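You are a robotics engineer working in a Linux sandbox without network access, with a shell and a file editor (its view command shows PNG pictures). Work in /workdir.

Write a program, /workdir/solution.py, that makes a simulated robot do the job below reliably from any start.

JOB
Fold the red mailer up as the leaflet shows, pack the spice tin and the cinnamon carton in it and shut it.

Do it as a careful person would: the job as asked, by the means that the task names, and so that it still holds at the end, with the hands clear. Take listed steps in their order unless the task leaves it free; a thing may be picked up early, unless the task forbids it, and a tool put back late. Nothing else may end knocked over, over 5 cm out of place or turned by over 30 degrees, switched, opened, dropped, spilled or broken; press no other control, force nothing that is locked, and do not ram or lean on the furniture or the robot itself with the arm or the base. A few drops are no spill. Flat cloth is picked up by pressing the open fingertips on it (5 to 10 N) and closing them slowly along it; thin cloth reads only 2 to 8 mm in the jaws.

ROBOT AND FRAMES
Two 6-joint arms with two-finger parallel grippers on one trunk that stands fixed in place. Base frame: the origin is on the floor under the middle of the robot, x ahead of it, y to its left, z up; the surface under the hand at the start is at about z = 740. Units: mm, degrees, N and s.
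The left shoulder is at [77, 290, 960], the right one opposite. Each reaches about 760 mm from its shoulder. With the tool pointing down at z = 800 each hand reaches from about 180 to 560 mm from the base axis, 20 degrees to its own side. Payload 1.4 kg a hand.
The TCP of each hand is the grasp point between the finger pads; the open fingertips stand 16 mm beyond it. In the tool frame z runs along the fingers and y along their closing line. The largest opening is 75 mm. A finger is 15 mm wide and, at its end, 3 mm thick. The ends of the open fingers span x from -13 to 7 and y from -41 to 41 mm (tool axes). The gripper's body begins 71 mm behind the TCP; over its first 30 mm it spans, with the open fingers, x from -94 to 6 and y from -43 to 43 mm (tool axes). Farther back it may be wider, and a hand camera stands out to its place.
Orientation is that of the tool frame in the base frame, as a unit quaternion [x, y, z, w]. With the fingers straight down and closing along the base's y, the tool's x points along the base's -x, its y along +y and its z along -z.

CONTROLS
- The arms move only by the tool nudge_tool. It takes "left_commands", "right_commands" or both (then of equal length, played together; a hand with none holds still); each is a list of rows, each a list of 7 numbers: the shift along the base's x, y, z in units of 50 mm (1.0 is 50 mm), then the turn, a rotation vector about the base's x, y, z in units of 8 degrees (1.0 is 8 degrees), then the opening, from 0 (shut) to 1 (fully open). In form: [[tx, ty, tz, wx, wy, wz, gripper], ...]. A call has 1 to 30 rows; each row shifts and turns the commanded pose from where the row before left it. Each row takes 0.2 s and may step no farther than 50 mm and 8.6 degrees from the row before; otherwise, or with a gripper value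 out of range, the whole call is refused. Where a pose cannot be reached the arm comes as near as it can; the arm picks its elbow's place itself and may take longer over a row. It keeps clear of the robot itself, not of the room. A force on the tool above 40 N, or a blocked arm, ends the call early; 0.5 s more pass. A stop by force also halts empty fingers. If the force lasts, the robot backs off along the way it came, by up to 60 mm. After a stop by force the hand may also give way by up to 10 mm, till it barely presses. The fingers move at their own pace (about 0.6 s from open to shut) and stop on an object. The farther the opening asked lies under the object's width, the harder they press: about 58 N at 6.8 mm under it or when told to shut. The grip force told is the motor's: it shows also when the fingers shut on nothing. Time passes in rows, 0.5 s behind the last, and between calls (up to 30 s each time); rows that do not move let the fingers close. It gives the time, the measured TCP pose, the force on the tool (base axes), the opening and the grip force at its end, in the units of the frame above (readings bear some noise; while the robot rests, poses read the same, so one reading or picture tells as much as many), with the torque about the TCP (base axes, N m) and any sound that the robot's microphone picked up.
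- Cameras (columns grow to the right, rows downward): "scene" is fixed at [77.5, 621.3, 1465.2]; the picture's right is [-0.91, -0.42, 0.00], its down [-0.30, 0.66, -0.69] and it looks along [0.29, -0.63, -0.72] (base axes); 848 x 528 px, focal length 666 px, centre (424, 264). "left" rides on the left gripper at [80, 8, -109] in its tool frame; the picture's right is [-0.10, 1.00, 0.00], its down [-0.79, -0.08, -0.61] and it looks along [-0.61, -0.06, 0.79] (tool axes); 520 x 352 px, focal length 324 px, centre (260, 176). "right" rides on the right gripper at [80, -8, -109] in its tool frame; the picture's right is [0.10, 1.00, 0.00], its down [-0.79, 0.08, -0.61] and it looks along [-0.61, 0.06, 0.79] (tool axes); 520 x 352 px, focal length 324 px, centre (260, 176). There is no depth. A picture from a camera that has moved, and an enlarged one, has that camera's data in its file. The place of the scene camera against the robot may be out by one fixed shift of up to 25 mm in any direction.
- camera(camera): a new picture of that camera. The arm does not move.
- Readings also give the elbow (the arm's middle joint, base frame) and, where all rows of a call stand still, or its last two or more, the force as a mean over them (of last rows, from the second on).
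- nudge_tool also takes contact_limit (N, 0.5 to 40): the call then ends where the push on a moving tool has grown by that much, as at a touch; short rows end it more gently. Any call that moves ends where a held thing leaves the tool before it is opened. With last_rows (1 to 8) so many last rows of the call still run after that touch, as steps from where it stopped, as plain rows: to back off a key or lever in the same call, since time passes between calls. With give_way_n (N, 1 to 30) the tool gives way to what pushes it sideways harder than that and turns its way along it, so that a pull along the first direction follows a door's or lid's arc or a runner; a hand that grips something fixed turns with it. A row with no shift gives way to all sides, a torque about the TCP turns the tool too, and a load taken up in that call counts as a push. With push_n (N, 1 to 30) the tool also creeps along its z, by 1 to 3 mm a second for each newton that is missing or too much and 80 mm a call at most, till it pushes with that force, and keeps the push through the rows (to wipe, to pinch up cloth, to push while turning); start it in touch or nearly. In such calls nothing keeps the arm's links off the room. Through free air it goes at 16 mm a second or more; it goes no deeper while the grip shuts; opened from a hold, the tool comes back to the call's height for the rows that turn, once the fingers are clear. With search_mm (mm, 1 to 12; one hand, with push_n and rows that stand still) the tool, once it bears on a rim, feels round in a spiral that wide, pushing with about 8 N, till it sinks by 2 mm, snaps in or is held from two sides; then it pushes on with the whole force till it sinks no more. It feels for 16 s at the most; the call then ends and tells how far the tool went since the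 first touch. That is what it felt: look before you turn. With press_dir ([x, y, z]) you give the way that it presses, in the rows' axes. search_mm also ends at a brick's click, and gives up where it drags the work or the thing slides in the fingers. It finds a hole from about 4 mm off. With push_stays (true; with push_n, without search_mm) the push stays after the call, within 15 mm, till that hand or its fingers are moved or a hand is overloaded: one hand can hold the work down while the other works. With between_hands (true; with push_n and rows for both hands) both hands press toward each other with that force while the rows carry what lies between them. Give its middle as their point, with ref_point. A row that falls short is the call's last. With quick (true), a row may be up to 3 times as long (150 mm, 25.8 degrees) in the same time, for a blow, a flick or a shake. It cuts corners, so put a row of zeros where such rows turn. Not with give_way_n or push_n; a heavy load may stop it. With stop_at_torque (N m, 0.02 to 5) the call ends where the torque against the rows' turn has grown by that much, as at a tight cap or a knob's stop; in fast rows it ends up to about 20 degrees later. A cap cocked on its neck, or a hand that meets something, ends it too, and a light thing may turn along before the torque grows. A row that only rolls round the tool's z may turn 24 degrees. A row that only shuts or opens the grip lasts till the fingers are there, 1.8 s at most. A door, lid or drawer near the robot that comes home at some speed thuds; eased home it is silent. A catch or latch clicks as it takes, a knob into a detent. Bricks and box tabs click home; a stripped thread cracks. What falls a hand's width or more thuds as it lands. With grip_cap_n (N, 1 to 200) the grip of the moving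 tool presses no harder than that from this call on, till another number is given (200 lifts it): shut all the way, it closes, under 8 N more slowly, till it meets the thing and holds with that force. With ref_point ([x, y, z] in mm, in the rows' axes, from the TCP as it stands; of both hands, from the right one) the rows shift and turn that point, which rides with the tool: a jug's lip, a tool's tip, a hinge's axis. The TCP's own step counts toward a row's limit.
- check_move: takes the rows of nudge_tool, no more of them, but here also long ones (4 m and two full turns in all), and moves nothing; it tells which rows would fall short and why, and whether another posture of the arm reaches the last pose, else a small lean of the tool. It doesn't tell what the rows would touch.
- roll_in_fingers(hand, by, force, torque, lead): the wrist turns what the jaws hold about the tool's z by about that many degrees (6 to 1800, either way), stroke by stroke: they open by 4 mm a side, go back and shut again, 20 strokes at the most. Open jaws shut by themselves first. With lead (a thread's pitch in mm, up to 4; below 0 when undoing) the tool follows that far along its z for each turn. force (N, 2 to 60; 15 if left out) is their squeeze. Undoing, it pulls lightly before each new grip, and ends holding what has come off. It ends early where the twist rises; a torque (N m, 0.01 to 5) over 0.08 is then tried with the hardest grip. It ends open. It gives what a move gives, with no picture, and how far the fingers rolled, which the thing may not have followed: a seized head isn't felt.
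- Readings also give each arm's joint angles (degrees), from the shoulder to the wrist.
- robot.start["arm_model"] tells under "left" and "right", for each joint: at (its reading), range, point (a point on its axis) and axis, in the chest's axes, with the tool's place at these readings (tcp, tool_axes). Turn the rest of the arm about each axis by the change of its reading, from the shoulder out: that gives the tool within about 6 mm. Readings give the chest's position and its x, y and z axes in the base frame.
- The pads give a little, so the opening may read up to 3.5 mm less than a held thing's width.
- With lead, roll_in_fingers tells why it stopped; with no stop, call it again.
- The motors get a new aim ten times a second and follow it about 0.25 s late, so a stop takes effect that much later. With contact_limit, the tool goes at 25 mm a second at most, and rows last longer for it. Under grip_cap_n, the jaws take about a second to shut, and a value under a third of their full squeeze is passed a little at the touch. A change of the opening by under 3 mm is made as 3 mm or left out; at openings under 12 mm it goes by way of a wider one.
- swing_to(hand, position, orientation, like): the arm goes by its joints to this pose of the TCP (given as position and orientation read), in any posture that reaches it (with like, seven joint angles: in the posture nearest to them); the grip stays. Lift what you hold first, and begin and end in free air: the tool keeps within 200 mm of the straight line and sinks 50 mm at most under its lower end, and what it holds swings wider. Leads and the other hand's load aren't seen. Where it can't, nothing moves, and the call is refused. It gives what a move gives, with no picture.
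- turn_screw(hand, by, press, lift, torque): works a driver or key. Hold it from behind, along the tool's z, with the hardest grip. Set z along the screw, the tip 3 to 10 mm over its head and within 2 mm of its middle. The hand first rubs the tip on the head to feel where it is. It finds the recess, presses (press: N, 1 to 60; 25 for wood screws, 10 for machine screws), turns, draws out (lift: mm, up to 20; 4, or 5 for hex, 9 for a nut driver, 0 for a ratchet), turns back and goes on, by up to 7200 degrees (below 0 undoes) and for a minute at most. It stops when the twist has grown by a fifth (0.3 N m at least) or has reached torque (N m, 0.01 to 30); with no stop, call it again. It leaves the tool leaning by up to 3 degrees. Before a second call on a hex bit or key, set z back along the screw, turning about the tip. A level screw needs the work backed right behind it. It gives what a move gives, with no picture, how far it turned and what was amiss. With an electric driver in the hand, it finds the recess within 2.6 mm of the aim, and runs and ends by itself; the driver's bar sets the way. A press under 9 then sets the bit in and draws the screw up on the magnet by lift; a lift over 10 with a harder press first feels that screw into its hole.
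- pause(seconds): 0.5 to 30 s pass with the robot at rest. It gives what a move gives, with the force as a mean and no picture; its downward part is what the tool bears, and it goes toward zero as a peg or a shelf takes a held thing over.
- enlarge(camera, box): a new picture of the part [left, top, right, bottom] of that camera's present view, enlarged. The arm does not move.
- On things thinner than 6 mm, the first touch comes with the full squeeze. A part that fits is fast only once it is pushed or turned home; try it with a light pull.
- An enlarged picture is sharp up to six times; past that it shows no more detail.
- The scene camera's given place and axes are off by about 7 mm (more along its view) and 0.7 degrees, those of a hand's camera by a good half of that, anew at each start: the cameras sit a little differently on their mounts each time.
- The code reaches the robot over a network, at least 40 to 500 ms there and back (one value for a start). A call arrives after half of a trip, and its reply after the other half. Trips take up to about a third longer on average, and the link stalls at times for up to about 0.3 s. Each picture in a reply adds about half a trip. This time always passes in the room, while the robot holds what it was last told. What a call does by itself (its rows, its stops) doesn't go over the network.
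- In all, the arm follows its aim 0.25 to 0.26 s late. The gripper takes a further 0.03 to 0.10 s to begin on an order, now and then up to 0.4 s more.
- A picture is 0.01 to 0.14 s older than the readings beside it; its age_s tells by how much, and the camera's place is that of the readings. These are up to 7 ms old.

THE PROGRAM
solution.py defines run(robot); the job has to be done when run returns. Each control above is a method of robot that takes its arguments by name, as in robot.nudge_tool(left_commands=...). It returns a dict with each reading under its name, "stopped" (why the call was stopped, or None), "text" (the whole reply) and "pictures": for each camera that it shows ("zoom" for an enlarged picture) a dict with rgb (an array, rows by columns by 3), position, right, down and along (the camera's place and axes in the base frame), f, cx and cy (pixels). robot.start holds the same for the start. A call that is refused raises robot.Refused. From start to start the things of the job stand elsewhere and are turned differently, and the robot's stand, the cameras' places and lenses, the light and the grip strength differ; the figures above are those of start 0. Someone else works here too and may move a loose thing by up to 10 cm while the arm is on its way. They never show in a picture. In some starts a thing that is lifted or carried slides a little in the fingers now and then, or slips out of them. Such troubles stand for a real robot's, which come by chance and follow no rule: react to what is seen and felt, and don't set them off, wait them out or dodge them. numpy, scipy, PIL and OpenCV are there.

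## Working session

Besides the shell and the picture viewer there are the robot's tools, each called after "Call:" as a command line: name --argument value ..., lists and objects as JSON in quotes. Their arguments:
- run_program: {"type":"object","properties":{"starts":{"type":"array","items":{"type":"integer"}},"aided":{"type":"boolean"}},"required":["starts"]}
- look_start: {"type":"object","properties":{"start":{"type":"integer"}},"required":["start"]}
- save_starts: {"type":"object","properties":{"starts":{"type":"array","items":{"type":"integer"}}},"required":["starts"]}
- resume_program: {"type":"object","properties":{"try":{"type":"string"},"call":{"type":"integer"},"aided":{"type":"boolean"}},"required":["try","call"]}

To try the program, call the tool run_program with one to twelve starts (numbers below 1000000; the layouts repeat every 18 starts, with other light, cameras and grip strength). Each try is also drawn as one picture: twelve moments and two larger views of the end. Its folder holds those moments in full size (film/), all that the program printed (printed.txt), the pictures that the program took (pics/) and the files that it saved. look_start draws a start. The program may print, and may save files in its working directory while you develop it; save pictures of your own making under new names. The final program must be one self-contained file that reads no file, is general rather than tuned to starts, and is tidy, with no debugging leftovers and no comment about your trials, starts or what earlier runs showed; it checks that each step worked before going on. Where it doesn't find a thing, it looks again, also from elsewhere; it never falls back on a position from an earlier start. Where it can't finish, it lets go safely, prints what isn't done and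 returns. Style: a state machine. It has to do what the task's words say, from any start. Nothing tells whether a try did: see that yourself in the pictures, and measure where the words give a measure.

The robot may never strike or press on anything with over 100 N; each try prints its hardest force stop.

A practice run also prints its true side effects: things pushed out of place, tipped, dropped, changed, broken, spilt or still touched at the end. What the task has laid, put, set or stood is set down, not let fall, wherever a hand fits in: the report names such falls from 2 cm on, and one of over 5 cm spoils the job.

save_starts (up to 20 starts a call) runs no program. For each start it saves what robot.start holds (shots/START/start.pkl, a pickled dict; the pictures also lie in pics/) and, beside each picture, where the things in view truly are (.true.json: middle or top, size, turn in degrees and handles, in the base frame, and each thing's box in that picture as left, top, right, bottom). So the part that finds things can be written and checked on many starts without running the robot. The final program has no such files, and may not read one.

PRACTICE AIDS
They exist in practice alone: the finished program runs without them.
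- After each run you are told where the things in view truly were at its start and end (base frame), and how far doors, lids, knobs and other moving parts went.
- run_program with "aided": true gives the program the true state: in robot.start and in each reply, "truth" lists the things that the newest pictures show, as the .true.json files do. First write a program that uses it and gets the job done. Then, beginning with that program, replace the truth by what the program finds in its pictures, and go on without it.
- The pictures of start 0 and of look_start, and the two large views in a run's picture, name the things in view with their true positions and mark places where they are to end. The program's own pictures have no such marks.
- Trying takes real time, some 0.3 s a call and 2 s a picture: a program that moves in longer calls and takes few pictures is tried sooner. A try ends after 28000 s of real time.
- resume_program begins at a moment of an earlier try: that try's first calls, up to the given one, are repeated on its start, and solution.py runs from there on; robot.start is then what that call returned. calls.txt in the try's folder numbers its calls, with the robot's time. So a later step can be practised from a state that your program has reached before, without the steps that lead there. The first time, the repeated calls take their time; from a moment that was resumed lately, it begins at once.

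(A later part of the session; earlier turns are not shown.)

Call:
run_program --starts '[127,128,129,131,132,137,140,142,143,146,148,154]' --aided true

```text
start 127: the program ran to its end; ended at 733 s after 367 calls; force stops 0; side effects: none; picture: runs/094_start127/film.png
truly, at the start (base frame, mm): red mailer middle [302.0, -53.0, 741.0], turned -106.0 degrees; spice tin middle [483.0, 158.0, 750.0], turned -15.0 degrees; cinnamon carton middle [423.0, -343.0, 750.0], turned -88.0 degrees; red mailer right inner wall middle [246.0, -248.0, 741.0], turned to 0.0 degrees (shut 90.0, open 0.0); red mailer left inner wall middle [358.0, 141.0, 741.0], turned to 0.0 degrees (shut 90.0, open 0.0); red mailer right wall top middle [256.0, -214.0, 741.0], turned to 0.0 degrees (shut 90.0, open 0.0); red mailer left wall top middle [349.0, 107.0, 741.0], turned to 0.0 degrees (shut 90.0, open 0.0); red mailer right outer wall middle [266.0, -179.0, 741.0], turned to -0.0 degrees (shut 90.0, open 0.0); red mailer left front ear middle [249.0, 88.0, 741.0], turned to -0.0 degrees (shut 90.0, open 0.0); red mailer right back ear middle [355.0, -195.0, 741.0], turned to 0.0 degrees (shut 90.0, open 0.0); red mailer left outer wall middle [339.0, 72.0, 741.0], turned to -0.0 degrees (shut 90.0, open 0.0); red mailer right front ear middle [182.0, -145.0, 741.0], turned to -0.0 degrees (shut 90.0, open 0.0); red mailer right lid wing middle [446.0, -211.0, 741.0], turned to 0.0 degrees (shut 90.0, open 0.0)
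truly, at the end (base frame, mm): red mailer left wall top middle [388.0, 75.0, 807.0], turned to 89.2 degrees (shut 90.0, open 0.0); red mailer right wall top middle [379.0, -115.0, 807.0], turned to 89.4 degrees (shut 90.0, open 0.0); red mailer left lid wing middle [388.0, 64.0, 780.0], turned to 95.5 degrees (shut 90.0, open 0.0); red mailer left outer wall middle [388.0, 78.0, 774.0], turned to 89.6 degrees (shut 90.0, open 0.0); red mailer left inner wall middle [388.0, 71.0, 775.0], turned to 90.2 degrees (shut 90.0, open 0.0); red mailer right lid wing middle [380.0, -105.0, 780.0], turned to 94.8 degrees (shut 90.0, open 0.0); red mailer right outer wall middle [379.0, -119.0, 774.0], turned to 89.6 degrees (shut 90.0, open 0.0); red mailer right inner wall middle [379.0, -111.0, 775.0], turned to 90.0 degrees (shut 90.0, open 0.0); red mailer lid middle [384.0, -20.0, 804.0], turned to 91.1 degrees (shut 90.0, open 0.0); red mailer back wall middle [442.0, -23.0, 774.0], turned to 91.2 degrees (shut 90.0, open 0.0); red mailer tuck flap middle [327.0, -17.0, 773.0], turned to 88.5 degrees (shut 90.0, open 0.0); red mailer front wall middle [324.0, -17.0, 774.0], turned to 89.2 degrees (shut 90.0, open 0.0); leaflet middle [729.0, -88.0, 873.0], turned -91.0 degrees
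truly, parts that move: red mailer right inner wall turns from 90 (shut) to 0 (open) degrees: 0 at the start, -0.1 to 108.2 on the way, 90 at the end; red mailer left inner wall turns from 90 (shut) to 0 (open) degrees: 0 at the start, 0 to 108.3 on the way, 90.2 at the end; red mailer right wall top turns from 90 (shut) to 0 (open) degrees: 0 at the start, 0 to 98.3 on the way, 89.4 at the end; red mailer left wall top turns from 90 (shut) to 0 (open) degrees: 0 at the start, -0.6 to 98.2 on the way, 89.2 at the end; red mailer right outer wall turns from 90 (shut) to 0 (open) degrees: -0 at the start, -0 to 90.4 on the way, 89.6 at the end; red mailer left front ear turns from 90 (shut) to 0 (open) degrees: -0 at the start, -0 to 154.2 on the way, 89.5 at the end; red mailer right back ear turns from 90 (shut) to 0 (open) degrees: 0 at the start, -22.3 to 147.5 on the way, 89.5 at the end; red mailer left outer wall turns from 90 (shut) to 0 (open) degrees: -0 at the start, -0 to 90.4 on the way, 89.6 at the end
@367 The mailer is folded, packed and shut.
again {'centre': 3}

start 128: the program ran to its end; ended at 833 s after 368 calls; force stops 0; side effects: none; picture: runs/094_start128/film.png
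truly, at the start (base frame, mm): red mailer middle [276.0, 40.0, 741.0], turned -69.0 degrees; spice tin middle [394.0, 360.0, 750.0], turned -165.0 degrees; red mailer inside top [280.0, 42.0, 743.0], turned -69.0 degrees; cinnamon carton middle [405.0, -292.0, 750.0], turned 107.0 degrees; red mailer right wall top middle [336.0, -116.0, 741.0], turned to 0.0 degrees (shut 90.0, open 0.0); red mailer left back ear middle [317.0, 186.0, 741.0], turned to 0.0 degrees (shut 90.0, open 0.0); red mailer right outer wall middle [323.0, -82.0, 741.0], turned to -0.0 degrees (shut 90.0, open 0.0); red mailer right inner wall middle [349.0, -148.0, 741.0], turned to 0.0 degrees (shut 90.0, open 0.0); red mailer left lid wing middle [406.0, 209.0, 741.0], turned to 0.0 degrees (shut 90.0, open 0.0); red mailer right front ear middle [235.0, -105.0, 741.0], turned to -0.0 degrees (shut 90.0, open 0.0); red mailer back wall middle [362.0, 73.0, 741.0], turned to -0.0 degrees (shut 90.0, open 0.0); red mailer left outer wall middle [229.0, 162.0, 741.0], turned to -0.0 degrees (shut 90.0, open 0.0); red mailer right back ear middle [404.0, -41.0, 741.0], turned to 0.0 degrees (shut 90.0, open 0.0); red mailer lid middle [446.0, 105.0, 741.0], turned to -0.0 degrees (shut 90.0, open 0.0); red mailer left wall top middle [216.0, 196.0, 741.0], turned to 0.0 degrees (shut 90.0, open 0.0); red mailer left inner wall middle [204.0, 229.0, 741.0], turned to 0.0 degrees (shut 90.0, open 0.0)
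truly, at the end (base frame, mm): red mailer middle [392.0, -11.0, 741.0], turned -95.0 degrees; red mailer left wall top middle [400.0, 84.0, 807.0], turned to 87.4 degrees (shut 90.0, open 0.0); red mailer right wall top middle [384.0, -105.0, 807.0], turned to 90.0 degrees (shut 90.0, open 0.0); red mailer left lid wing middle [400.0, 74.0, 780.0], turned to 95.3 degrees (shut 90.0, open 0.0); red mailer left outer wall middle [401.0, 88.0, 774.0], turned to 89.6 degrees (shut 90.0, open 0.0); red mailer left inner wall middle [400.0, 80.0, 775.0], turned to 92.0 degrees (shut 90.0, open 0.0); red mailer right lid wing middle [386.0, -95.0, 780.0], turned to 95.3 degrees (shut 90.0, open 0.0); red mailer right outer wall middle [384.0, -109.0, 774.0], turned to 89.6 degrees (shut 90.0, open 0.0); red mailer right inner wall middle [384.0, -102.0, 775.0], turned to 89.4 degrees (shut 90.0, open 0.0); red mailer lid middle [392.0, -11.0, 804.0], turned to 91.0 degrees (shut 90.0, open 0.0); red mailer back wall middle [450.0, -16.0, 774.0], turned to 91.2 degrees (shut 90.0, open 0.0); red mailer tuck flap middle [336.0, -6.0, 773.0], turned to 88.6 degrees (shut 90.0, open 0.0); red mailer front wall middle [333.0, -5.0, 774.0], turned to 89.2 degrees (shut 90.0, open 0.0); leaflet middle [731.0, 50.0, 873.0], turned -90.0 degrees
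truly, parts that move: red mailer right wall top turns from 90 (shut) to 0 (open) degrees: 0 at the start, -0.7 to 99.6 on the way, 90 at the end; red mailer left back ear turns from 90 (shut) to 0 (open) degrees: 0 at the start, -20.7 to 152.1 on the way, 89.5 at the end; red mailer right outer wall turns from 90 (shut) to 0 (open) degrees: -0 at the start, -0.1 to 90.4 on the way, 89.6 at the end; red mailer right inner wall turns from 90 (shut) to 0 (open) degrees: 0 at the start, 0 to 106.8 on the way, 89.4 at the end; red mailer left lid wing turns from 90 (shut) to 0 (open) degrees: 0 at the start, 0 to 165.2 on the way, 95.3 at the end; red mailer right front ear turns from 90 (shut) to 0 (open) degrees: -0 at the start, -0 to 153.3 on the way, 89.5 at the end; red mailer back wall turns from 90 (shut) to 0 (open) degrees: -0 at the start, -0.1 to 145.9 on the way, 91.2 at the end; red mailer left outer wall turns from 90 (shut) to 0 (open) degrees: -0 at the start, -0 to 90.4 on the way, 89.6 at the end
@368 The mailer is folded, packed and shut.
again {'crease_back': 2}

start 129: the program ran to its end; ended at 650 s after 331 calls; force stops 0; side effects: none; picture: runs/094_start129/film.png
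truly, at the start (base frame, mm): red mailer middle [373.0, 64.0, 741.0], turned -92.0 degrees; spice tin middle [556.0, 281.0, 750.0], turned -125.0 degrees; cinnamon carton middle [507.0, -249.0, 750.0], turned 164.0 degrees; red mailer left inner wall middle [382.0, 266.0, 741.0], turned to 0.0 degrees (shut 90.0, open 0.0); red mailer left wall top middle [381.0, 231.0, 741.0], turned to 0.0 degrees (shut 90.0, open 0.0); red mailer left front ear middle [289.0, 189.0, 741.0], turned to -0.0 degrees (shut 90.0, open 0.0); red mailer right inner wall middle [365.0, -138.0, 741.0], turned to 0.0 degrees (shut 90.0, open 0.0); red mailer left outer wall middle [379.0, 195.0, 741.0], turned to -0.0 degrees (shut 90.0, open 0.0); red mailer right wall top middle [366.0, -103.0, 741.0], turned to 0.0 degrees (shut 90.0, open 0.0)
truly, at the end (base frame, mm): red mailer middle [451.0, 12.0, 800.0], turned -87.0 degrees; spice tin middle [560.0, 244.0, 750.0], turned -123.0 degrees; red mailer inside top [453.0, 12.0, 796.0], turned -87.0 degrees; cinnamon carton middle [501.0, -329.0, 750.0], turned 165.0 degrees; red mailer left outer wall middle [477.0, 112.0, 803.0], turned to 89.6 degrees (shut 90.0, open 0.0); red mailer left inner wall middle [478.0, 105.0, 803.0], turned to 88.6 degrees (shut 90.0, open 0.0); red mailer right outer wall middle [489.0, -85.0, 803.0], turned to 89.6 degrees (shut 90.0, open 0.0); red mailer right inner wall middle [489.0, -78.0, 803.0], turned to 86.6 degrees (shut 90.0, open 0.0); red mailer front wall middle [477.0, 13.0, 862.0], turned to 89.3 degrees (shut 90.0, open 0.0); red mailer left lid wing middle [572.0, 130.0, 756.0], turned to 1.5 degrees (shut 90.0, open 0.0); red mailer right lid wing middle [585.0, -92.0, 755.0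], turned to 0.0 degrees (shut 90.0, open 0.0); red mailer lid middle [578.0, 19.0, 755.0], turned to 1.8 degrees (shut 90.0, open 0.0)
truly, parts that move: red mailer left inner wall turns from 90 (shut) to 0 (open) degrees: 0 at the start, 0 to 108.2 on the way, 88.6 at the end; red mailer left wall top turns from 90 (shut) to 0 (open) degrees: 0 at the start, 0 to 96.6 on the way, 90.8 at the end; red mailer left front ear turns from 90 (shut) to 0 (open) degrees: -0 at the start, -0 to 165.1 on the way, 89.5 at the end; red mailer right inner wall turns from 90 (shut) to 0 (open) degrees: 0 at the start, 0 to 104.9 on the way, 86.6 at the end; red mailer left outer wall turns from 90 (shut) to 0 (open) degrees: -0 at the start, -0 to 90.4 on the way, 89.6 at the end; red mailer right wall top turns from 90 (shut) to 0 (open) degrees: 0 at the start, -0.7 to 99.1 on the way, 92.7 at the end; red mailer right outer wall turns from 90 (shut) to 0 (open) degrees: -0 at the start, -0.4 to 90.4 on the way, 89.6 at the end; red mailer front wall turns from 90 (shut) to 0 (open) degrees: 0 at the start, 0 to 102.5 on the way, 89.3 at the end
@214 Could not pack the spice tin: a finger came down on the spice tin
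@229 Could not pack the spice tin: the mailer is not where it should be
@245 Could not pack the spice tin: the mailer is nowhere to be seen
@259 Could not pack the spice tin: the mailer is nowhere to be seen
@273 Could not pack the spice tin: the mailer is nowhere to be seen
@287 Could not pack the spice tin: the mailer is nowhere to be seen
@301 Could not pack the spice tin: the mailer is nowhere to be seen
@315 Could not pack the spice tin: the mailer is nowhere to be seen
@329 Could not pack the spice tin: the mailer is nowhere to be seen
@329 Stopped: . Not done: pack the spice tin, pack the cinnamon carton, leave a gap for the tuck flap, fold the tuck flap, fold the lid's right wing, fold the lid's left wing, 
again {'centre': 4, 'bend_back': 2, 'crease_back': 2}

start 131: the program ran to its end; ended at 801 s after 351 calls; force stops 0; side effects: none; picture: runs/094_start131/film.png
truly, at the start (base frame, mm): red mailer middle [308.0, 68.0, 741.0], turned -106.0 degrees; spice tin middle [349.0, 380.0, 750.0], turned -50.0 degrees; red mailer inside top [312.0, 67.0, 743.0], turned -106.0 degrees; cinnamon carton middle [338.0, -305.0, 750.0], turned -141.0 degrees; red mailer left outer wall middle [344.0, 194.0, 741.0], turned to -0.0 degrees (shut 90.0, open 0.0); red mailer left wall top middle [353.0, 229.0, 741.0], turned to 0.0 degrees (shut 90.0, open 0.0); red mailer left inner wall middle [363.0, 263.0, 741.0], turned to 0.0 degrees (shut 90.0, open 0.0); red mailer left back ear middle [428.0, 161.0, 741.0], turned to 0.0 degrees (shut 90.0, open 0.0); red mailer left front ear middle [254.0, 210.0, 741.0], turned to -0.0 degrees (shut 90.0, open 0.0); red mailer right wall top middle [262.0, -92.0, 741.0], turned to 0.0 degrees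 (shut 90.0, open 0.0); red mailer right outer wall middle [272.0, -58.0, 741.0], turned to -0.0 degrees (shut 90.0, open 0.0); red mailer right inner wall middle [253.0, -126.0, 741.0], turned to 0.0 degrees (shut 90.0, open 0.0); red mailer back wall middle [396.0, 43.0, 741.0], turned to -0.0 degrees (shut 90.0, open 0.0); red mailer front wall middle [220.0, 93.0, 741.0], turned to 0.0 degrees (shut 90.0, open 0.0); red mailer right back ear middle [362.0, -73.0, 741.0], turned to 0.0 degrees (shut 90.0, open 0.0); red mailer left lid wing middle [513.0, 126.0, 741.0], turned to 0.0 degrees (shut 90.0, open 0.0)
truly, at the end (base frame, mm): red mailer left wall top middle [379.0, 85.0, 807.0], turned to 89.0 degrees (shut 90.0, open 0.0); red mailer right wall top middle [381.0, -105.0, 807.0], turned to 90.1 degrees (shut 90.0, open 0.0); red mailer left lid wing middle [380.0, 75.0, 780.0], turned to 95.4 degrees (shut 90.0, open 0.0); red mailer left outer wall middle [379.0, 88.0, 774.0], turned to 89.6 degrees (shut 90.0, open 0.0); red mailer left inner wall middle [379.0, 81.0, 775.0], turned to 90.3 degrees (shut 90.0, open 0.0); red mailer right lid wing middle [382.0, -95.0, 780.0], turned to 94.8 degrees (shut 90.0, open 0.0); red mailer right outer wall middle [381.0, -109.0, 774.0], turned to 89.6 degrees (shut 90.0, open 0.0); red mailer right inner wall middle [381.0, -101.0, 775.0], turned to 89.3 degrees (shut 90.0, open 0.0); red mailer lid middle [380.0, -10.0, 804.0], turned to 91.2 degrees (shut 90.0, open 0.0); red mailer back wall middle [438.0, -9.0, 774.0], turned to 91.1 degrees (shut 90.0, open 0.0); red mailer tuck flap middle [324.0, -11.0, 773.0], turned to 88.5 degrees (shut 90.0, open 0.0); red mailer front wall middle [321.0, -11.0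, 774.0], turned to 89.2 degrees (shut 90.0, open 0.0); leaflet middle [731.0, 50.0, 873.0], turned -90.0 degrees
truly, parts that move: red mailer left outer wall turns from 90 (shut) to 0 (open) degrees: -0 at the start, -0 to 90.7 on the way, 89.6 at the end; red mailer left wall top turns from 90 (shut) to 0 (open) degrees: 0 at the start, -0.7 to 97.7 on the way, 89 at the end; red mailer left inner wall turns from 90 (shut) to 0 (open) degrees: 0 at the start, 0 to 110.6 on the way, 90.3 at the end; red mailer left back ear turns from 90 (shut) to 0 (open) degrees: 0 at the start, -24.1 to 152.1 on the way, 89.5 at the end; red mailer left front ear turns from 90 (shut) to 0 (open) degrees: -0 at the start, -0 to 159.9 on the way, 89.5 at the end; red mailer right wall top turns from 90 (shut) to 0 (open) degrees: 0 at the start, 0 to 98.7 on the way, 90.1 at the end; red mailer right outer wall turns from 90 (shut) to 0 (open) degrees: -0 at the start, -0 to 90.4 on the way, 89.6 at the end; red mailer right inner wall turns from 90 (shut) to 0 (open) degrees: 0 at the start, -0.1 to 108.8 on the way, 89.3 at the end
@351 The mailer is folded, packed and shut.

start 132: the program ran to its end; ended at 700 s after 352 calls; force stops 0; side effects: none; picture: runs/094_start132/film.png
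truly, at the start (base frame, mm): red mailer middle [307.0, 46.0, 741.0], turned -106.0 degrees; spice tin middle [516.0, 295.0, 750.0], turned 108.0 degrees; red mailer inside top [311.0, 45.0, 743.0], turned -106.0 degrees; cinnamon carton middle [410.0, -252.0, 750.0], turned -167.0 degrees; red mailer right back ear middle [360.0, -95.0, 741.0], turned to 0.0 degrees (shut 90.0, open 0.0); red mailer right outer wall middle [271.0, -80.0, 741.0], turned to -0.0 degrees (shut 90.0, open 0.0); red mailer right wall top middle [261.0, -114.0, 741.0], turned to 0.0 degrees (shut 90.0, open 0.0); red mailer right inner wall middle [251.0, -148.0, 741.0], turned to 0.0 degrees (shut 90.0, open 0.0); red mailer right lid wing middle [451.0, -111.0, 741.0], turned to 0.0 degrees (shut 90.0, open 0.0); red mailer back wall middle [395.0, 21.0, 741.0], turned to -0.0 degrees (shut 90.0, open 0.0); red mailer right front ear middle [187.0, -45.0, 741.0], turned to -0.0 degrees (shut 90.0, open 0.0); red mailer lid middle [481.0, -4.0, 741.0], turned to -0.0 degrees (shut 90.0, open 0.0); red mailer front wall middle [219.0, 71.0, 741.0], turned to 0.0 degrees (shut 90.0, open 0.0); red mailer tuck flap middle [564.0, -28.0, 741.0], turned to -0.0 degrees (shut 90.0, open 0.0); red mailer left back ear middle [427.0, 138.0, 741.0], turned to 0.0 degrees (shut 90.0, open 0.0); red mailer left outer wall middle [343.0, 172.0, 741.0], turned to -0.0 degrees (shut 90.0, open 0.0)
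truly, at the end (base frame, mm): red mailer left wall top middle [403.0, 80.0, 807.0], turned to 89.4 degrees (shut 90.0, open 0.0); red mailer right wall top middle [402.0, -110.0, 806.0], turned to 90.4 degrees (shut 90.0, open 0.0); red mailer left lid wing middle [403.0, 70.0, 780.0], turned to 94.4 degrees (shut 90.0, open 0.0); red mailer left outer wall middle [403.0, 83.0, 774.0], turned to 89.6 degrees (shut 90.0, open 0.0); red mailer left inner wall middle [403.0, 76.0, 775.0], turned to 90.0 degrees (shut 90.0, open 0.0); red mailer right lid wing middle [403.0, -100.0, 780.0], turned to 94.9 degrees (shut 90.0, open 0.0); red mailer right outer wall middle [402.0, -114.0, 774.0], turned to 89.6 degrees (shut 90.0, open 0.0); red mailer right inner wall middle [402.0, -107.0, 774.0], turned to 89.0 degrees (shut 90.0, open 0.0); red mailer lid middle [403.0, -15.0, 804.0], turned to 91.2 degrees (shut 90.0, open 0.0); red mailer back wall middle [461.0, -15.0, 774.0], turned to 91.1 degrees (shut 90.0, open 0.0); red mailer tuck flap middle [346.0, -15.0, 773.0], turned to 88.4 degrees (shut 90.0, open 0.0); red mailer front wall middle [343.0, -15.0, 774.0], turned to 89.3 degrees (shut 90.0, open 0.0); leaflet middle [731.0, 0.0, 873.0], turned -90.0 degrees
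truly, parts that move: red mailer right back ear turns from 90 (shut) to 0 (open) degrees: 0 at the start, -32.2 to 160.1 on the way, 89.5 at the end; red mailer right outer wall turns from 90 (shut) to 0 (open) degrees: -0 at the start, -0 to 90.4 on the way, 89.6 at the end; red mailer right wall top turns from 90 (shut) to 0 (open) degrees: 0 at the start, 0 to 99.4 on the way, 90.4 at the end; red mailer right inner wall turns from 90 (shut) to 0 (open) degrees: 0 at the start, 0 to 108.7 on the way, 89 at the end; red mailer right lid wing turns from 90 (shut) to 0 (open) degrees: 0 at the start, 0 to 164.5 on the way, 94.9 at the end; red mailer back wall turns from 90 (shut) to 0 (open) degrees: -0 at the start, -0 to 149.7 on the way, 91.1 at the end; red mailer right front ear turns from 90 (shut) to 0 (open) degrees: -0 at the start, -0 to 156.3 on the way, 89.5 at the end; red mailer lid turns from 90 (shut) to 0 (open) degrees: -0 at the start, -3.5 to 91.2 on the way, 91.2 at the end
@352 The mailer is folded, packed and shut.

start 137: the program ran to its end; ended at 765 s after 340 calls; force stops 0; side effects: none; picture: runs/094_start137/film.png
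truly, at the start (base frame, mm): red mailer middle [355.0, 101.0, 741.0], turned -99.0 degrees; spice tin middle [597.0, 328.0, 750.0], turned 117.0 degrees; red mailer inside top [359.0, 100.0, 743.0], turned -99.0 degrees; cinnamon carton middle [456.0, -301.0, 750.0], turned 80.0 degrees; red mailer right inner wall middle [322.0, -99.0, 741.0], turned to 0.0 degrees (shut 90.0, open 0.0); red mailer right wall top middle [328.0, -64.0, 741.0], turned to 0.0 degrees (shut 90.0, open 0.0); red mailer right outer wall middle [334.0, -29.0, 741.0], turned to -0.0 degrees (shut 90.0, open 0.0); red mailer right front ear middle [247.0, -4.0, 741.0], turned to -0.0 degrees (shut 90.0, open 0.0); red mailer right back ear middle [425.0, -34.0, 741.0], turned to 0.0 degrees (shut 90.0, open 0.0); red mailer right lid wing middle [517.0, -39.0, 741.0], turned to 0.0 degrees (shut 90.0, open 0.0); red mailer front wall middle [265.0, 115.0, 741.0], turned to 0.0 degrees (shut 90.0, open 0.0); red mailer back wall middle [446.0, 86.0, 741.0], turned to -0.0 degrees (shut 90.0, open 0.0); red mailer lid middle [534.0, 71.0, 741.0], turned to -0.0 degrees (shut 90.0, open 0.0); red mailer left inner wall middle [388.0, 300.0, 741.0], turned to 0.0 degrees (shut 90.0, open 0.0); red mailer left wall top middle [382.0, 265.0, 741.0], turned to 0.0 degrees (shut 90.0, open 0.0); red mailer left front ear middle [286.0, 235.0, 741.0], turned to -0.0 degrees (shut 90.0, open 0.0)
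truly, at the end (base frame, mm): red mailer left wall top middle [399.0, 82.0, 807.0], turned to 88.6 degrees (shut 90.0, open 0.0); red mailer right wall top middle [394.0, -108.0, 807.0], turned to 90.4 degrees (shut 90.0, open 0.0); red mailer left lid wing middle [399.0, 72.0, 780.0], turned to 95.1 degrees (shut 90.0, open 0.0); red mailer left outer wall middle [399.0, 85.0, 774.0], turned to 89.6 degrees (shut 90.0, open 0.0); red mailer left inner wall middle [399.0, 78.0, 775.0], turned to 90.8 degrees (shut 90.0, open 0.0); red mailer right lid wing middle [395.0, -98.0, 780.0], turned to 96.1 degrees (shut 90.0, open 0.0); red mailer right outer wall middle [394.0, -112.0, 774.0], turned to 89.6 degrees (shut 90.0, open 0.0); red mailer right inner wall middle [394.0, -105.0, 774.0], turned to 89.0 degrees (shut 90.0, open 0.0); red mailer lid middle [397.0, -13.0, 804.0], turned to 91.1 degrees (shut 90.0, open 0.0); red mailer back wall middle [455.0, -15.0, 774.0], turned to 91.2 degrees (shut 90.0, open 0.0); red mailer tuck flap middle [340.0, -12.0, 773.0], turned to 88.5 degrees (shut 90.0, open 0.0); red mailer front wall middle [337.0, -12.0, 774.0], turned to 89.2 degrees (shut 90.0, open 0.0); leaflet middle [778.0, 120.0, 873.0], turned -89.0 degrees
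truly, parts that move: red mailer right inner wall turns from 90 (shut) to 0 (open) degrees: 0 at the start, 0 to 107.6 on the way, 89 at the end; red mailer right wall top turns from 90 (shut) to 0 (open) degrees: 0 at the start, -0.7 to 99.6 on the way, 90.4 at the end; red mailer right outer wall turns from 90 (shut) to 0 (open) degrees: -0 at the start, -0.1 to 90.4 on the way, 89.6 at the end; red mailer right front ear turns from 90 (shut) to 0 (open) degrees: -0 at the start, -2.1 to 158.5 on the way, 89.5 at the end; red mailer right back ear turns from 90 (shut) to 0 (open) degrees: 0 at the start, -24.4 to 147.3 on the way, 89.5 at the end; red mailer right lid wing turns from 90 (shut) to 0 (open) degrees: 0 at the start, 0 to 166.9 on the way, 96.1 at the end; red mailer front wall turns from 90 (shut) to 0 (open) degrees: 0 at the start, 0 to 103.2 on the way, 89.2 at the end; red mailer back wall turns from 90 (shut) to 0 (open) degrees: -0 at the start, -0.1 to 146.4 on the way, 91.2 at the end
@340 The mailer is folded, packed and shut.

start 140: the program ran to its end; ended at 778 s after 399 calls; force stops 0; side effects: none; picture: runs/094_start140/film.png
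truly, at the start (base frame, mm): red mailer middle [305.0, -51.0, 741.0], turned -110.0 degrees; spice tin middle [480.0, 305.0, 750.0], turned -11.0 degrees; red mailer inside top [309.0, -52.0, 743.0], turned -110.0 degrees; cinnamon carton middle [300.0, -414.0, 750.0], turned -62.0 degrees; red mailer left wall top middle [362.0, 106.0, 741.0], turned to 0.0 degrees (shut 90.0, open 0.0); red mailer left outer wall middle [350.0, 72.0, 741.0], turned to -0.0 degrees (shut 90.0, open 0.0); red mailer left front ear middle [261.0, 94.0, 741.0], turned to -0.0 degrees (shut 90.0, open 0.0); red mailer left inner wall middle [374.0, 139.0, 741.0], turned to 0.0 degrees (shut 90.0, open 0.0); red mailer right lid wing middle [439.0, -217.0, 741.0], turned to 0.0 degrees (shut 90.0, open 0.0); red mailer right back ear middle [349.0, -196.0, 741.0], turned to 0.0 degrees (shut 90.0, open 0.0); red mailer left back ear middle [431.0, 33.0, 741.0], turned to 0.0 degrees (shut 90.0, open 0.0); red mailer right wall top middle [249.0, -208.0, 741.0], turned to 0.0 degrees (shut 90.0, open 0.0); red mailer right inner wall middle [237.0, -241.0, 741.0], turned to 0.0 degrees (shut 90.0, open 0.0); red mailer right outer wall middle [261.0, -174.0, 741.0], turned to -0.0 degrees (shut 90.0, open 0.0); red mailer front wall middle [219.0, -20.0, 741.0], turned to 0.0 degrees (shut 90.0, open 0.0); red mailer lid middle [476.0, -112.0, 741.0], turned to -0.0 degrees (shut 90.0, open 0.0)
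truly, at the end (base frame, mm): red mailer left wall top middle [404.0, 85.0, 807.0], turned to 89.7 degrees (shut 90.0, open 0.0); red mailer right wall top middle [403.0, -105.0, 807.0], turned to 90.1 degrees (shut 90.0, open 0.0); red mailer left lid wing middle [404.0, 75.0, 780.0], turned to 94.6 degrees (shut 90.0, open 0.0); red mailer left outer wall middle [404.0, 89.0, 774.0], turned to 89.6 degrees (shut 90.0, open 0.0); red mailer left inner wall middle [404.0, 81.0, 775.0], turned to 89.7 degrees (shut 90.0, open 0.0); red mailer right lid wing middle [404.0, -95.0, 780.0], turned to 95.4 degrees (shut 90.0, open 0.0); red mailer right outer wall middle [403.0, -108.0, 774.0], turned to 89.6 degrees (shut 90.0, open 0.0); red mailer right inner wall middle [403.0, -101.0, 775.0], turned to 89.2 degrees (shut 90.0, open 0.0); red mailer lid middle [404.0, -10.0, 804.0], turned to 91.1 degrees (shut 90.0, open 0.0); red mailer back wall middle [462.0, -10.0, 774.0], turned to 91.2 degrees (shut 90.0, open 0.0); red mailer tuck flap middle [347.0, -10.0, 773.0], turned to 88.5 degrees (shut 90.0, open 0.0); red mailer front wall middle [344.0, -10.0, 774.0], turned to 89.2 degrees (shut 90.0, open 0.0); leaflet middle [732.0, -12.0, 873.0], turned -91.0 degrees
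truly, parts that move: red mailer left wall top turns from 90 (shut) to 0 (open) degrees: 0 at the start, -0.6 to 97 on the way, 89.7 at the end; red mailer left outer wall turns from 90 (shut) to 0 (open) degrees: -0 at the start, -0.1 to 90.5 on the way, 89.6 at the end; red mailer left front ear turns from 90 (shut) to 0 (open) degrees: -0 at the start, -0 to 158.6 on the way, 89.5 at the end; red mailer left inner wall turns from 90 (shut) to 0 (open) degrees: 0 at the start, 0 to 108.3 on the way, 89.7 at the end; red mailer right lid wing turns from 90 (shut) to 0 (open) degrees: 0 at the start, 0 to 166.6 on the way, 95.4 at the end; red mailer right back ear turns from 90 (shut) to 0 (open) degrees: 0 at the start, -21.7 to 154.5 on the way, 89.5 at the end; red mailer left back ear turns from 90 (shut) to 0 (open) degrees: 0 at the start, -23.7 to 147.2 on the way, 89.5 at the end; red mailer right wall top turns from 90 (shut) to 0 (open) degrees: 0 at the start, 0 to 99.6 on the way, 90.1 at the end
@290 Could not fold the lid's right wing: the front wall is not in the jaws
@399 The mailer is folded, packed and shut.
again {'centre': 3, 'right_wing': 2}

start 142: the program ran to its end; ended at 774 s after 383 calls; force stops 0; side effects: none; picture: runs/094_start142/film.png
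truly, at the start (base frame, mm): red mailer middle [279.0, 127.0, 741.0], turned -56.0 degrees; spice tin middle [430.0, 529.0, 750.0], turned -48.0 degrees; red mailer inside top [282.0, 129.0, 743.0], turned -56.0 degrees; cinnamon carton middle [241.0, -218.0, 750.0], turned -167.0 degrees; red mailer right front ear middle [272.0, -24.0, 741.0], turned to -0.0 degrees (shut 90.0, open 0.0); red mailer right outer wall middle [352.0, 18.0, 741.0], turned to -0.0 degrees (shut 90.0, open 0.0); red mailer right wall top middle [372.0, -12.0, 741.0], turned to 0.0 degrees (shut 90.0, open 0.0); red mailer front wall middle [203.0, 76.0, 741.0], turned to 0.0 degrees (shut 90.0, open 0.0); red mailer right inner wall middle [392.0, -41.0, 741.0], turned to 0.0 degrees (shut 90.0, open 0.0); red mailer right back ear middle [422.0, 76.0, 741.0], turned to 0.0 degrees (shut 90.0, open 0.0); red mailer back wall middle [355.0, 178.0, 741.0], turned to -0.0 degrees (shut 90.0, open 0.0); red mailer left outer wall middle [206.0, 235.0, 741.0], turned to -0.0 degrees (shut 90.0, open 0.0); red mailer right lid wing middle [492.0, 136.0, 741.0], turned to 0.0 degrees (shut 90.0, open 0.0); red mailer left inner wall middle [166.0, 294.0, 741.0], turned to 0.0 degrees (shut 90.0, open 0.0); red mailer lid middle [430.0, 228.0, 741.0], turned to -0.0 degrees (shut 90.0, open 0.0); red mailer left back ear middle [286.0, 278.0, 741.0], turned to 0.0 degrees (shut 90.0, open 0.0)
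truly, at the end (base frame, mm): red mailer left wall top middle [389.0, 88.0, 807.0], turned to 89.8 degrees (shut 90.0, open 0.0); red mailer right wall top middle [383.0, -102.0, 806.0], turned to 90.5 degrees (shut 90.0, open 0.0); red mailer left lid wing middle [390.0, 78.0, 780.0], turned to 93.1 degrees (shut 90.0, open 0.0); red mailer left outer wall middle [390.0, 91.0, 774.0], turned to 89.6 degrees (shut 90.0, open 0.0); red mailer left inner wall middle [389.0, 84.0, 775.0], turned to 89.5 degrees (shut 90.0, open 0.0); red mailer right lid wing middle [384.0, -92.0, 780.0], turned to 95.4 degrees (shut 90.0, open 0.0); red mailer right outer wall middle [383.0, -106.0, 774.0], turned to 89.6 degrees (shut 90.0, open 0.0); red mailer right inner wall middle [383.0, -99.0, 774.0], turned to 88.8 degrees (shut 90.0, open 0.0); red mailer lid middle [386.0, -7.0, 804.0], turned to 91.1 degrees (shut 90.0, open 0.0); red mailer back wall middle [444.0, -9.0, 774.0], turned to 91.2 degrees (shut 90.0, open 0.0); red mailer tuck flap middle [330.0, -5.0, 773.0], turned to 88.5 degrees (shut 90.0, open 0.0); red mailer front wall middle [327.0, -5.0, 774.0], turned to 89.2 degrees (shut 90.0, open 0.0); leaflet middle [728.0, 122.0, 873.0], turned -92.0 degrees
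truly, parts that move: red mailer right front ear turns from 90 (shut) to 0 (open) degrees: -0 at the start, -0 to 159.4 on the way, 89.5 at the end; red mailer right outer wall turns from 90 (shut) to 0 (open) degrees: -0 at the start, -0.3 to 90.4 on the way, 89.6 at the end; red mailer right wall top turns from 90 (shut) to 0 (open) degrees: 0 at the start, -0.6 to 98.3 on the way, 90.5 at the end; red mailer front wall turns from 90 (shut) to 0 (open) degrees: 0 at the start, 0 to 103.2 on the way, 89.2 at the end; red mailer right inner wall turns from 90 (shut) to 0 (open) degrees: 0 at the start, 0 to 108.5 on the way, 88.8 at the end; red mailer right back ear turns from 90 (shut) to 0 (open) degrees: 0 at the start, -34.7 to 148.2 on the way, 89.5 at the end; red mailer back wall turns from 90 (shut) to 0 (open) degrees: -0 at the start, -0.1 to 149.6 on the way, 91.2 at the end; red mailer left outer wall turns from 90 (shut) to 0 (open) degrees: -0 at the start, -0 to 90.4 on the way, 89.6 at the end
@218 Could not pack the spice tin: a finger came down on the spice tin
@383 The mailer is folded, packed and shut.
again {'centre': 3, 'pack_tin': 4, 'pack_tight': 3}

start 143: the program ran to its end; ended at 723 s after 354 calls; force stops 0; side effects: none; picture: runs/094_start143/film.png
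truly, at the start (base frame, mm): red mailer middle [380.0, -160.0, 741.0], turned -94.0 degrees; spice tin middle [325.0, 228.0, 750.0], turned -57.0 degrees; red mailer inside top [384.0, -161.0, 743.0], turned -94.0 degrees; cinnamon carton middle [441.0, -566.0, 750.0], turned -82.0 degrees; red mailer left front ear middle [298.0, -34.0, 741.0], turned to -0.0 degrees (shut 90.0, open 0.0); red mailer left outer wall middle [389.0, -30.0, 741.0], turned to -0.0 degrees (shut 90.0, open 0.0); red mailer front wall middle [289.0, -155.0, 741.0], turned to 0.0 degrees (shut 90.0, open 0.0); red mailer left wall top middle [391.0, 6.0, 741.0], turned to 0.0 degrees (shut 90.0, open 0.0); red mailer left inner wall middle [393.0, 41.0, 741.0], turned to 0.0 degrees (shut 90.0, open 0.0); red mailer left back ear middle [478.0, -45.0, 741.0], turned to 0.0 degrees (shut 90.0, open 0.0); red mailer back wall middle [472.0, -166.0, 741.0], turned to -0.0 degrees (shut 90.0, open 0.0); red mailer right front ear middle [283.0, -276.0, 741.0], turned to -0.0 degrees (shut 90.0, open 0.0); red mailer right outer wall middle [372.0, -291.0, 741.0], turned to -0.0 degrees (shut 90.0, open 0.0); red mailer right inner wall middle [368.0, -362.0, 741.0], turned to 0.0 degrees (shut 90.0, open 0.0); red mailer left lid wing middle [569.0, -61.0, 741.0], turned to 0.0 degrees (shut 90.0, open 0.0); red mailer right wall top middle [370.0, -327.0, 741.0], turned to 0.0 degrees (shut 90.0, open 0.0)
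truly, at the end (base frame, mm): red mailer left wall top middle [371.0, 86.0, 807.0], turned to 89.0 degrees (shut 90.0, open 0.0); red mailer right wall top middle [373.0, -104.0, 806.0], turned to 90.7 degrees (shut 90.0, open 0.0); red mailer left lid wing middle [372.0, 76.0, 780.0], turned to 95.4 degrees (shut 90.0, open 0.0); red mailer right lid wing middle [373.0, -94.0, 780.0], turned to 95.4 degrees (shut 90.0, open 0.0); red mailer left outer wall middle [371.0, 90.0, 774.0], turned to 89.6 degrees (shut 90.0, open 0.0); red mailer right outer wall middle [373.0, -107.0, 774.0], turned to 89.6 degrees (shut 90.0, open 0.0); red mailer left inner wall middle [371.0, 83.0, 775.0], turned to 90.4 degrees (shut 90.0, open 0.0); red mailer right inner wall middle [373.0, -100.0, 774.0], turned to 88.7 degrees (shut 90.0, open 0.0); red mailer lid middle [372.0, -9.0, 804.0], turned to 91.2 degrees (shut 90.0, open 0.0); red mailer back wall middle [430.0, -8.0, 774.0], turned to 91.1 degrees (shut 90.0, open 0.0); red mailer tuck flap middle [316.0, -9.0, 773.0], turned to 88.4 degrees (shut 90.0, open 0.0); red mailer front wall middle [313.0, -9.0, 774.0], turned to 89.3 degrees (shut 90.0, open 0.0); leaflet middle [780.0, -81.0, 873.0], turned -92.0 degrees
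truly, parts that move: red mailer left front ear turns from 90 (shut) to 0 (open) degrees: -0 at the start, -0 to 156.9 on the way, 89.5 at the end; red mailer left outer wall turns from 90 (shut) to 0 (open) degrees: -0 at the start, -0.1 to 90.4 on the way, 89.6 at the end; red mailer front wall turns from 90 (shut) to 0 (open) degrees: 0 at the start, 0 to 102.9 on the way, 89.3 at the end; red mailer left wall top turns from 90 (shut) to 0 (open) degrees: 0 at the start, -0.7 to 96.9 on the way, 89 at the end; red mailer left inner wall turns from 90 (shut) to 0 (open) degrees: 0 at the start, 0 to 108.5 on the way, 90.4 at the end; red mailer left back ear turns from 90 (shut) to 0 (open) degrees: 0 at the start, -24.2 to 90.3 on the way, 89.5 at the end; red mailer back wall turns from 90 (shut) to 0 (open) degrees: -0 at the start, -0.1 to 146.3 on the way, 91.1 at the end; red mailer right front ear turns from 90 (shut) to 0 (open) degrees: -0 at the start, -0 to 157.3 on the way, 89.5 at the end
@354 The mailer is folded, packed and shut.
again {'centre': 3, 'crease_back': 2}

start 146: the program ran to its end; ended at 840 s after 381 calls; force stops 0; side effects: none; picture: runs/094_start146/film.png
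truly, at the start (base frame, mm): red mailer middle [276.0, 40.0, 741.0], turned -69.0 degrees; spice tin middle [394.0, 360.0, 750.0], turned -165.0 degrees; red mailer inside top [280.0, 42.0, 743.0], turned -69.0 degrees; cinnamon carton middle [405.0, -292.0, 750.0], turned 107.0 degrees; red mailer right wall top middle [336.0, -116.0, 741.0], turned to 0.0 degrees (shut 90.0, open 0.0); red mailer right outer wall middle [323.0, -82.0, 741.0], turned to -0.0 degrees (shut 90.0, open 0.0); red mailer right inner wall middle [349.0, -148.0, 741.0], turned to 0.0 degrees (shut 90.0, open 0.0); red mailer right front ear middle [235.0, -105.0, 741.0], turned to -0.0 degrees (shut 90.0, open 0.0); red mailer right back ear middle [404.0, -41.0, 741.0], turned to 0.0 degrees (shut 90.0, open 0.0); red mailer left back ear middle [317.0, 186.0, 741.0], turned to 0.0 degrees (shut 90.0, open 0.0); red mailer front wall middle [191.0, 7.0, 741.0], turned to 0.0 degrees (shut 90.0, open 0.0); red mailer left outer wall middle [229.0, 162.0, 741.0], turned to -0.0 degrees (shut 90.0, open 0.0); red mailer back wall middle [362.0, 73.0, 741.0], turned to -0.0 degrees (shut 90.0, open 0.0); red mailer left wall top middle [216.0, 196.0, 741.0], turned to 0.0 degrees (shut 90.0, open 0.0); red mailer left lid wing middle [406.0, 209.0, 741.0], turned to 0.0 degrees (shut 90.0, open 0.0); red mailer left inner wall middle [204.0, 229.0, 741.0], turned to 0.0 degrees (shut 90.0, open 0.0)
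truly, at the end (base frame, mm): red mailer right wall top middle [409.0, -110.0, 806.0], turned to 90.6 degrees (shut 90.0, open 0.0); red mailer left wall top middle [414.0, 81.0, 807.0], turned to 88.8 degrees (shut 90.0, open 0.0); red mailer right lid wing middle [410.0, -99.0, 780.0], turned to 95.3 degrees (shut 90.0, open 0.0); red mailer left lid wing middle [415.0, 70.0, 780.0], turned to 96.7 degrees (shut 90.0, open 0.0); red mailer right outer wall middle [409.0, -113.0, 774.0], turned to 89.6 degrees (shut 90.0, open 0.0); red mailer left outer wall middle [414.0, 84.0, 774.0], turned to 89.6 degrees (shut 90.0, open 0.0); red mailer right inner wall middle [409.0, -106.0, 774.0], turned to 88.7 degrees (shut 90.0, open 0.0); red mailer left inner wall middle [414.0, 77.0, 775.0], turned to 90.5 degrees (shut 90.0, open 0.0); red mailer lid middle [412.0, -15.0, 804.0], turned to 91.1 degrees (shut 90.0, open 0.0); red mailer back wall middle [470.0, -16.0, 774.0], turned to 91.2 degrees (shut 90.0, open 0.0); red mailer tuck flap middle [355.0, -13.0, 773.0], turned to 88.5 degrees (shut 90.0, open 0.0); red mailer front wall middle [352.0, -13.0, 774.0], turned to 89.2 degrees (shut 90.0, open 0.0); leaflet middle [731.0, 50.0, 873.0], turned -90.0 degrees
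truly, parts that move: red mailer right wall top turns from 90 (shut) to 0 (open) degrees: 0 at the start, -0.7 to 99.5 on the way, 90.6 at the end; red mailer right outer wall turns from 90 (shut) to 0 (open) degrees: -0 at the start, -0.2 to 90.4 on the way, 89.6 at the end; red mailer right inner wall turns from 90 (shut) to 0 (open) degrees: 0 at the start, 0 to 107.7 on the way, 88.7 at the end; red mailer right front ear turns from 90 (shut) to 0 (open) degrees: -0 at the start, -0 to 154.6 on the way, 89.5 at the end; red mailer right back ear turns from 90 (shut) to 0 (open) degrees: 0 at the start, -35.6 to 160 on the way, 89.5 at the end; red mailer left back ear turns from 90 (shut) to 0 (open) degrees: 0 at the start, -32.8 to 155.2 on the way, 89.5 at the end; red mailer front wall turns from 90 (shut) to 0 (open) degrees: 0 at the start, 0 to 103.1 on the way, 89.2 at the end; red mailer left outer wall turns from 90 (shut) to 0 (open) degrees: -0 at the start, -0 to 90.4 on the way, 89.6 at the end
@381 The mailer is folded, packed and shut.
again {'centre': 3, 'pack_tight': 3}

start 148: the program ran to its end; ended at 938 s after 480 calls; force stops 0; side effects: none; picture: runs/094_start148/film.png
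truly, at the start (base frame, mm): red mailer middle [432.0, 31.0, 741.0], turned -79.0 degrees; spice tin middle [591.0, 270.0, 750.0], turned 146.0 degrees; red mailer inside top [436.0, 32.0, 743.0], turned -79.0 degrees; cinnamon carton middle [561.0, -371.0, 750.0], turned 145.0 degrees; red mailer right front ear middle [367.0, -105.0, 741.0], turned to -0.0 degrees (shut 90.0, open 0.0); red mailer right inner wall middle [471.0, -168.0, 741.0], turned to 0.0 degrees (shut 90.0, open 0.0); red mailer right wall top middle [464.0, -133.0, 741.0], turned to 0.0 degrees (shut 90.0, open 0.0); red mailer right outer wall middle [457.0, -98.0, 741.0], turned to -0.0 degrees (shut 90.0, open 0.0); red mailer front wall middle [343.0, 14.0, 741.0], turned to 0.0 degrees (shut 90.0, open 0.0); red mailer right back ear middle [544.0, -71.0, 741.0], turned to 0.0 degrees (shut 90.0, open 0.0); red mailer back wall middle [522.0, 48.0, 741.0], turned to -0.0 degrees (shut 90.0, open 0.0); red mailer left inner wall middle [394.0, 229.0, 741.0], turned to 0.0 degrees (shut 90.0, open 0.0); red mailer right lid wing middle [632.0, -44.0, 741.0], turned to 0.0 degrees (shut 90.0, open 0.0); red mailer left front ear middle [321.0, 133.0, 741.0], turned to -0.0 degrees (shut 90.0, open 0.0); red mailer left wall top middle [401.0, 195.0, 741.0], turned to 0.0 degrees (shut 90.0, open 0.0); red mailer left outer wall middle [407.0, 159.0, 741.0], turned to -0.0 degrees (shut 90.0, open 0.0)
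truly, at the end (base frame, mm): red mailer left wall top middle [387.0, 84.0, 807.0], turned to 88.7 degrees (shut 90.0, open 0.0); red mailer right wall top middle [389.0, -107.0, 807.0], turned to 89.8 degrees (shut 90.0, open 0.0); red mailer left lid wing middle [388.0, 73.0, 780.0], turned to 96.8 degrees (shut 90.0, open 0.0); red mailer left outer wall middle [387.0, 87.0, 774.0], turned to 89.6 degrees (shut 90.0, open 0.0); red mailer left inner wall middle [387.0, 80.0, 775.0], turned to 90.7 degrees (shut 90.0, open 0.0); red mailer right lid wing middle [390.0, -96.0, 780.0], turned to 96.0 degrees (shut 90.0, open 0.0); red mailer right outer wall middle [389.0, -110.0, 774.0], turned to 89.6 degrees (shut 90.0, open 0.0); red mailer right inner wall middle [389.0, -103.0, 775.0], turned to 89.6 degrees (shut 90.0, open 0.0); red mailer lid middle [388.0, -12.0, 804.0], turned to 91.4 degrees (shut 90.0, open 0.0); red mailer back wall middle [446.0, -11.0, 774.0], turned to 90.9 degrees (shut 90.0, open 0.0); red mailer tuck flap middle [332.0, -12.0, 773.0], turned to 88.2 degrees (shut 90.0, open 0.0); red mailer front wall middle [329.0, -12.0, 774.0], turned to 89.4 degrees (shut 90.0, open 0.0)
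truly, parts that move: red mailer right front ear turns from 90 (shut) to 0 (open) degrees: -0 at the start, -1.3 to 164.1 on the way, 89.5 at the end; red mailer right inner wall turns from 90 (shut) to 0 (open) degrees: 0 at the start, 0 to 108.5 on the way, 89.6 at the end; red mailer right wall top turns from 90 (shut) to 0 (open) degrees: 0 at the start, -0.7 to 99.3 on the way, 89.8 at the end; red mailer right outer wall turns from 90 (shut) to 0 (open) degrees: -0 at the start, -0.5 to 90.4 on the way, 89.6 at the end; red mailer front wall turns from 90 (shut) to 0 (open) degrees: 0 at the start, 0 to 102.9 on the way, 89.4 at the end; red mailer right back ear turns from 90 (shut) to 0 (open) degrees: 0 at the start, -35.3 to 147.8 on the way, 89.5 at the end; red mailer back wall turns from 90 (shut) to 0 (open) degrees: -0 at the start, -0.1 to 149.8 on the way, 90.9 at the end; red mailer left inner wall turns from 90 (shut) to 0 (open) degrees: 0 at the start, -0.1 to 109.1 on the way, 90.7 at the end
@316 Could not pack the spice tin: the spice tin is nowhere to be seen
@480 The mailer is folded, packed and shut.
again {'pack_tin': 5}

start 154: the program ran to its end; ended at 803 s after 402 calls; force stops 0; side effects: none; picture: runs/094_start154/film.png
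truly, at the start (base frame, mm): red mailer middle [279.0, -103.0, 741.0], turned -58.0 degrees; spice tin middle [295.0, 206.0, 750.0], turned -59.0 degrees; red mailer inside top [282.0, -101.0, 743.0], turned -58.0 degrees; cinnamon carton middle [358.0, -394.0, 750.0], turned 128.0 degrees; red mailer left back ear middle [290.0, 48.0, 741.0], turned to 0.0 degrees (shut 90.0, open 0.0); red mailer left outer wall middle [209.0, 8.0, 741.0], turned to -0.0 degrees (shut 90.0, open 0.0); red mailer left wall top middle [189.0, 38.0, 741.0], turned to 0.0 degrees (shut 90.0, open 0.0); red mailer left inner wall middle [171.0, 68.0, 741.0], turned to 0.0 degrees (shut 90.0, open 0.0); red mailer right inner wall middle [386.0, -274.0, 741.0], turned to 0.0 degrees (shut 90.0, open 0.0); red mailer left lid wing middle [373.0, 88.0, 741.0], turned to 0.0 degrees (shut 90.0, open 0.0); red mailer right wall top middle [368.0, -244.0, 741.0], turned to 0.0 degrees (shut 90.0, open 0.0); red mailer back wall middle [356.0, -54.0, 741.0], turned to -0.0 degrees (shut 90.0, open 0.0); red mailer right front ear middle [267.0, -253.0, 741.0], turned to -0.0 degrees (shut 90.0, open 0.0); red mailer right outer wall middle [348.0, -213.0, 741.0], turned to -0.0 degrees (shut 90.0, open 0.0); red mailer lid middle [432.0, -6.0, 741.0], turned to -0.0 degrees (shut 90.0, open 0.0); red mailer front wall middle [201.0, -151.0, 741.0], turned to 0.0 degrees (shut 90.0, open 0.0)
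truly, at the end (base frame, mm): red mailer left wall top middle [383.0, 80.0, 807.0], turned to 89.1 degrees (shut 90.0, open 0.0); red mailer right wall top middle [370.0, -110.0, 806.0], turned to 90.6 degrees (shut 90.0, open 0.0); red mailer left lid wing middle [382.0, 70.0, 780.0], turned to 95.4 degrees (shut 90.0, open 0.0); red mailer left outer wall middle [383.0, 84.0, 774.0], turned to 89.6 degrees (shut 90.0, open 0.0); red mailer left inner wall middle [382.0, 77.0, 775.0], turned to 90.3 degrees (shut 90.0, open 0.0); red mailer right lid wing middle [371.0, -99.0, 780.0], turned to 95.4 degrees (shut 90.0, open 0.0); red mailer right outer wall middle [370.0, -113.0, 774.0], turned to 89.6 degrees (shut 90.0, open 0.0); red mailer right inner wall middle [370.0, -106.0, 774.0], turned to 88.7 degrees (shut 90.0, open 0.0); red mailer lid middle [376.0, -15.0, 804.0], turned to 91.1 degrees (shut 90.0, open 0.0); red mailer back wall middle [434.0, -18.0, 774.0], turned to 91.2 degrees (shut 90.0, open 0.0); red mailer tuck flap middle [320.0, -11.0, 773.0], turned to 88.5 degrees (shut 90.0, open 0.0); red mailer front wall middle [317.0, -11.0, 774.0], turned to 89.2 degrees (shut 90.0, open 0.0); leaflet middle [731.0, -100.0, 873.0], turned -90.0 degrees
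truly, parts that move: red mailer left back ear turns from 90 (shut) to 0 (open) degrees: 0 at the start, -36.3 to 149.9 on the way, 89.5 at the end; red mailer left outer wall turns from 90 (shut) to 0 (open) degrees: -0 at the start, -0.5 to 90.4 on the way, 89.6 at the end; red mailer left wall top turns from 90 (shut) to 0 (open) degrees: 0 at the start, -0.6 to 97.6 on the way, 89.1 at the end; red mailer left inner wall turns from 90 (shut) to 0 (open) degrees: 0 at the start, 0 to 107.7 on the way, 90.3 at the end; red mailer right inner wall turns from 90 (shut) to 0 (open) degrees: 0 at the start, -0.1 to 110.1 on the way, 88.7 at the end; red mailer left lid wing turns from 90 (shut) to 0 (open) degrees: 0 at the start, -2.4 to 167 on the way, 95.4 at the end; red mailer right wall top turns from 90 (shut) to 0 (open) degrees: 0 at the start, 0 to 99.6 on the way, 90.6 at the end; red mailer back wall turns from 90 (shut) to 0 (open) degrees: -0 at the start, -0.1 to 150 on the way, 91.2 at the end
@226 Could not pack the spice tin: a finger came down on the spice tin
@402 The mailer is folded, packed and shut.
again {'lay_blank': 3, 'pack_tin': 4}
```

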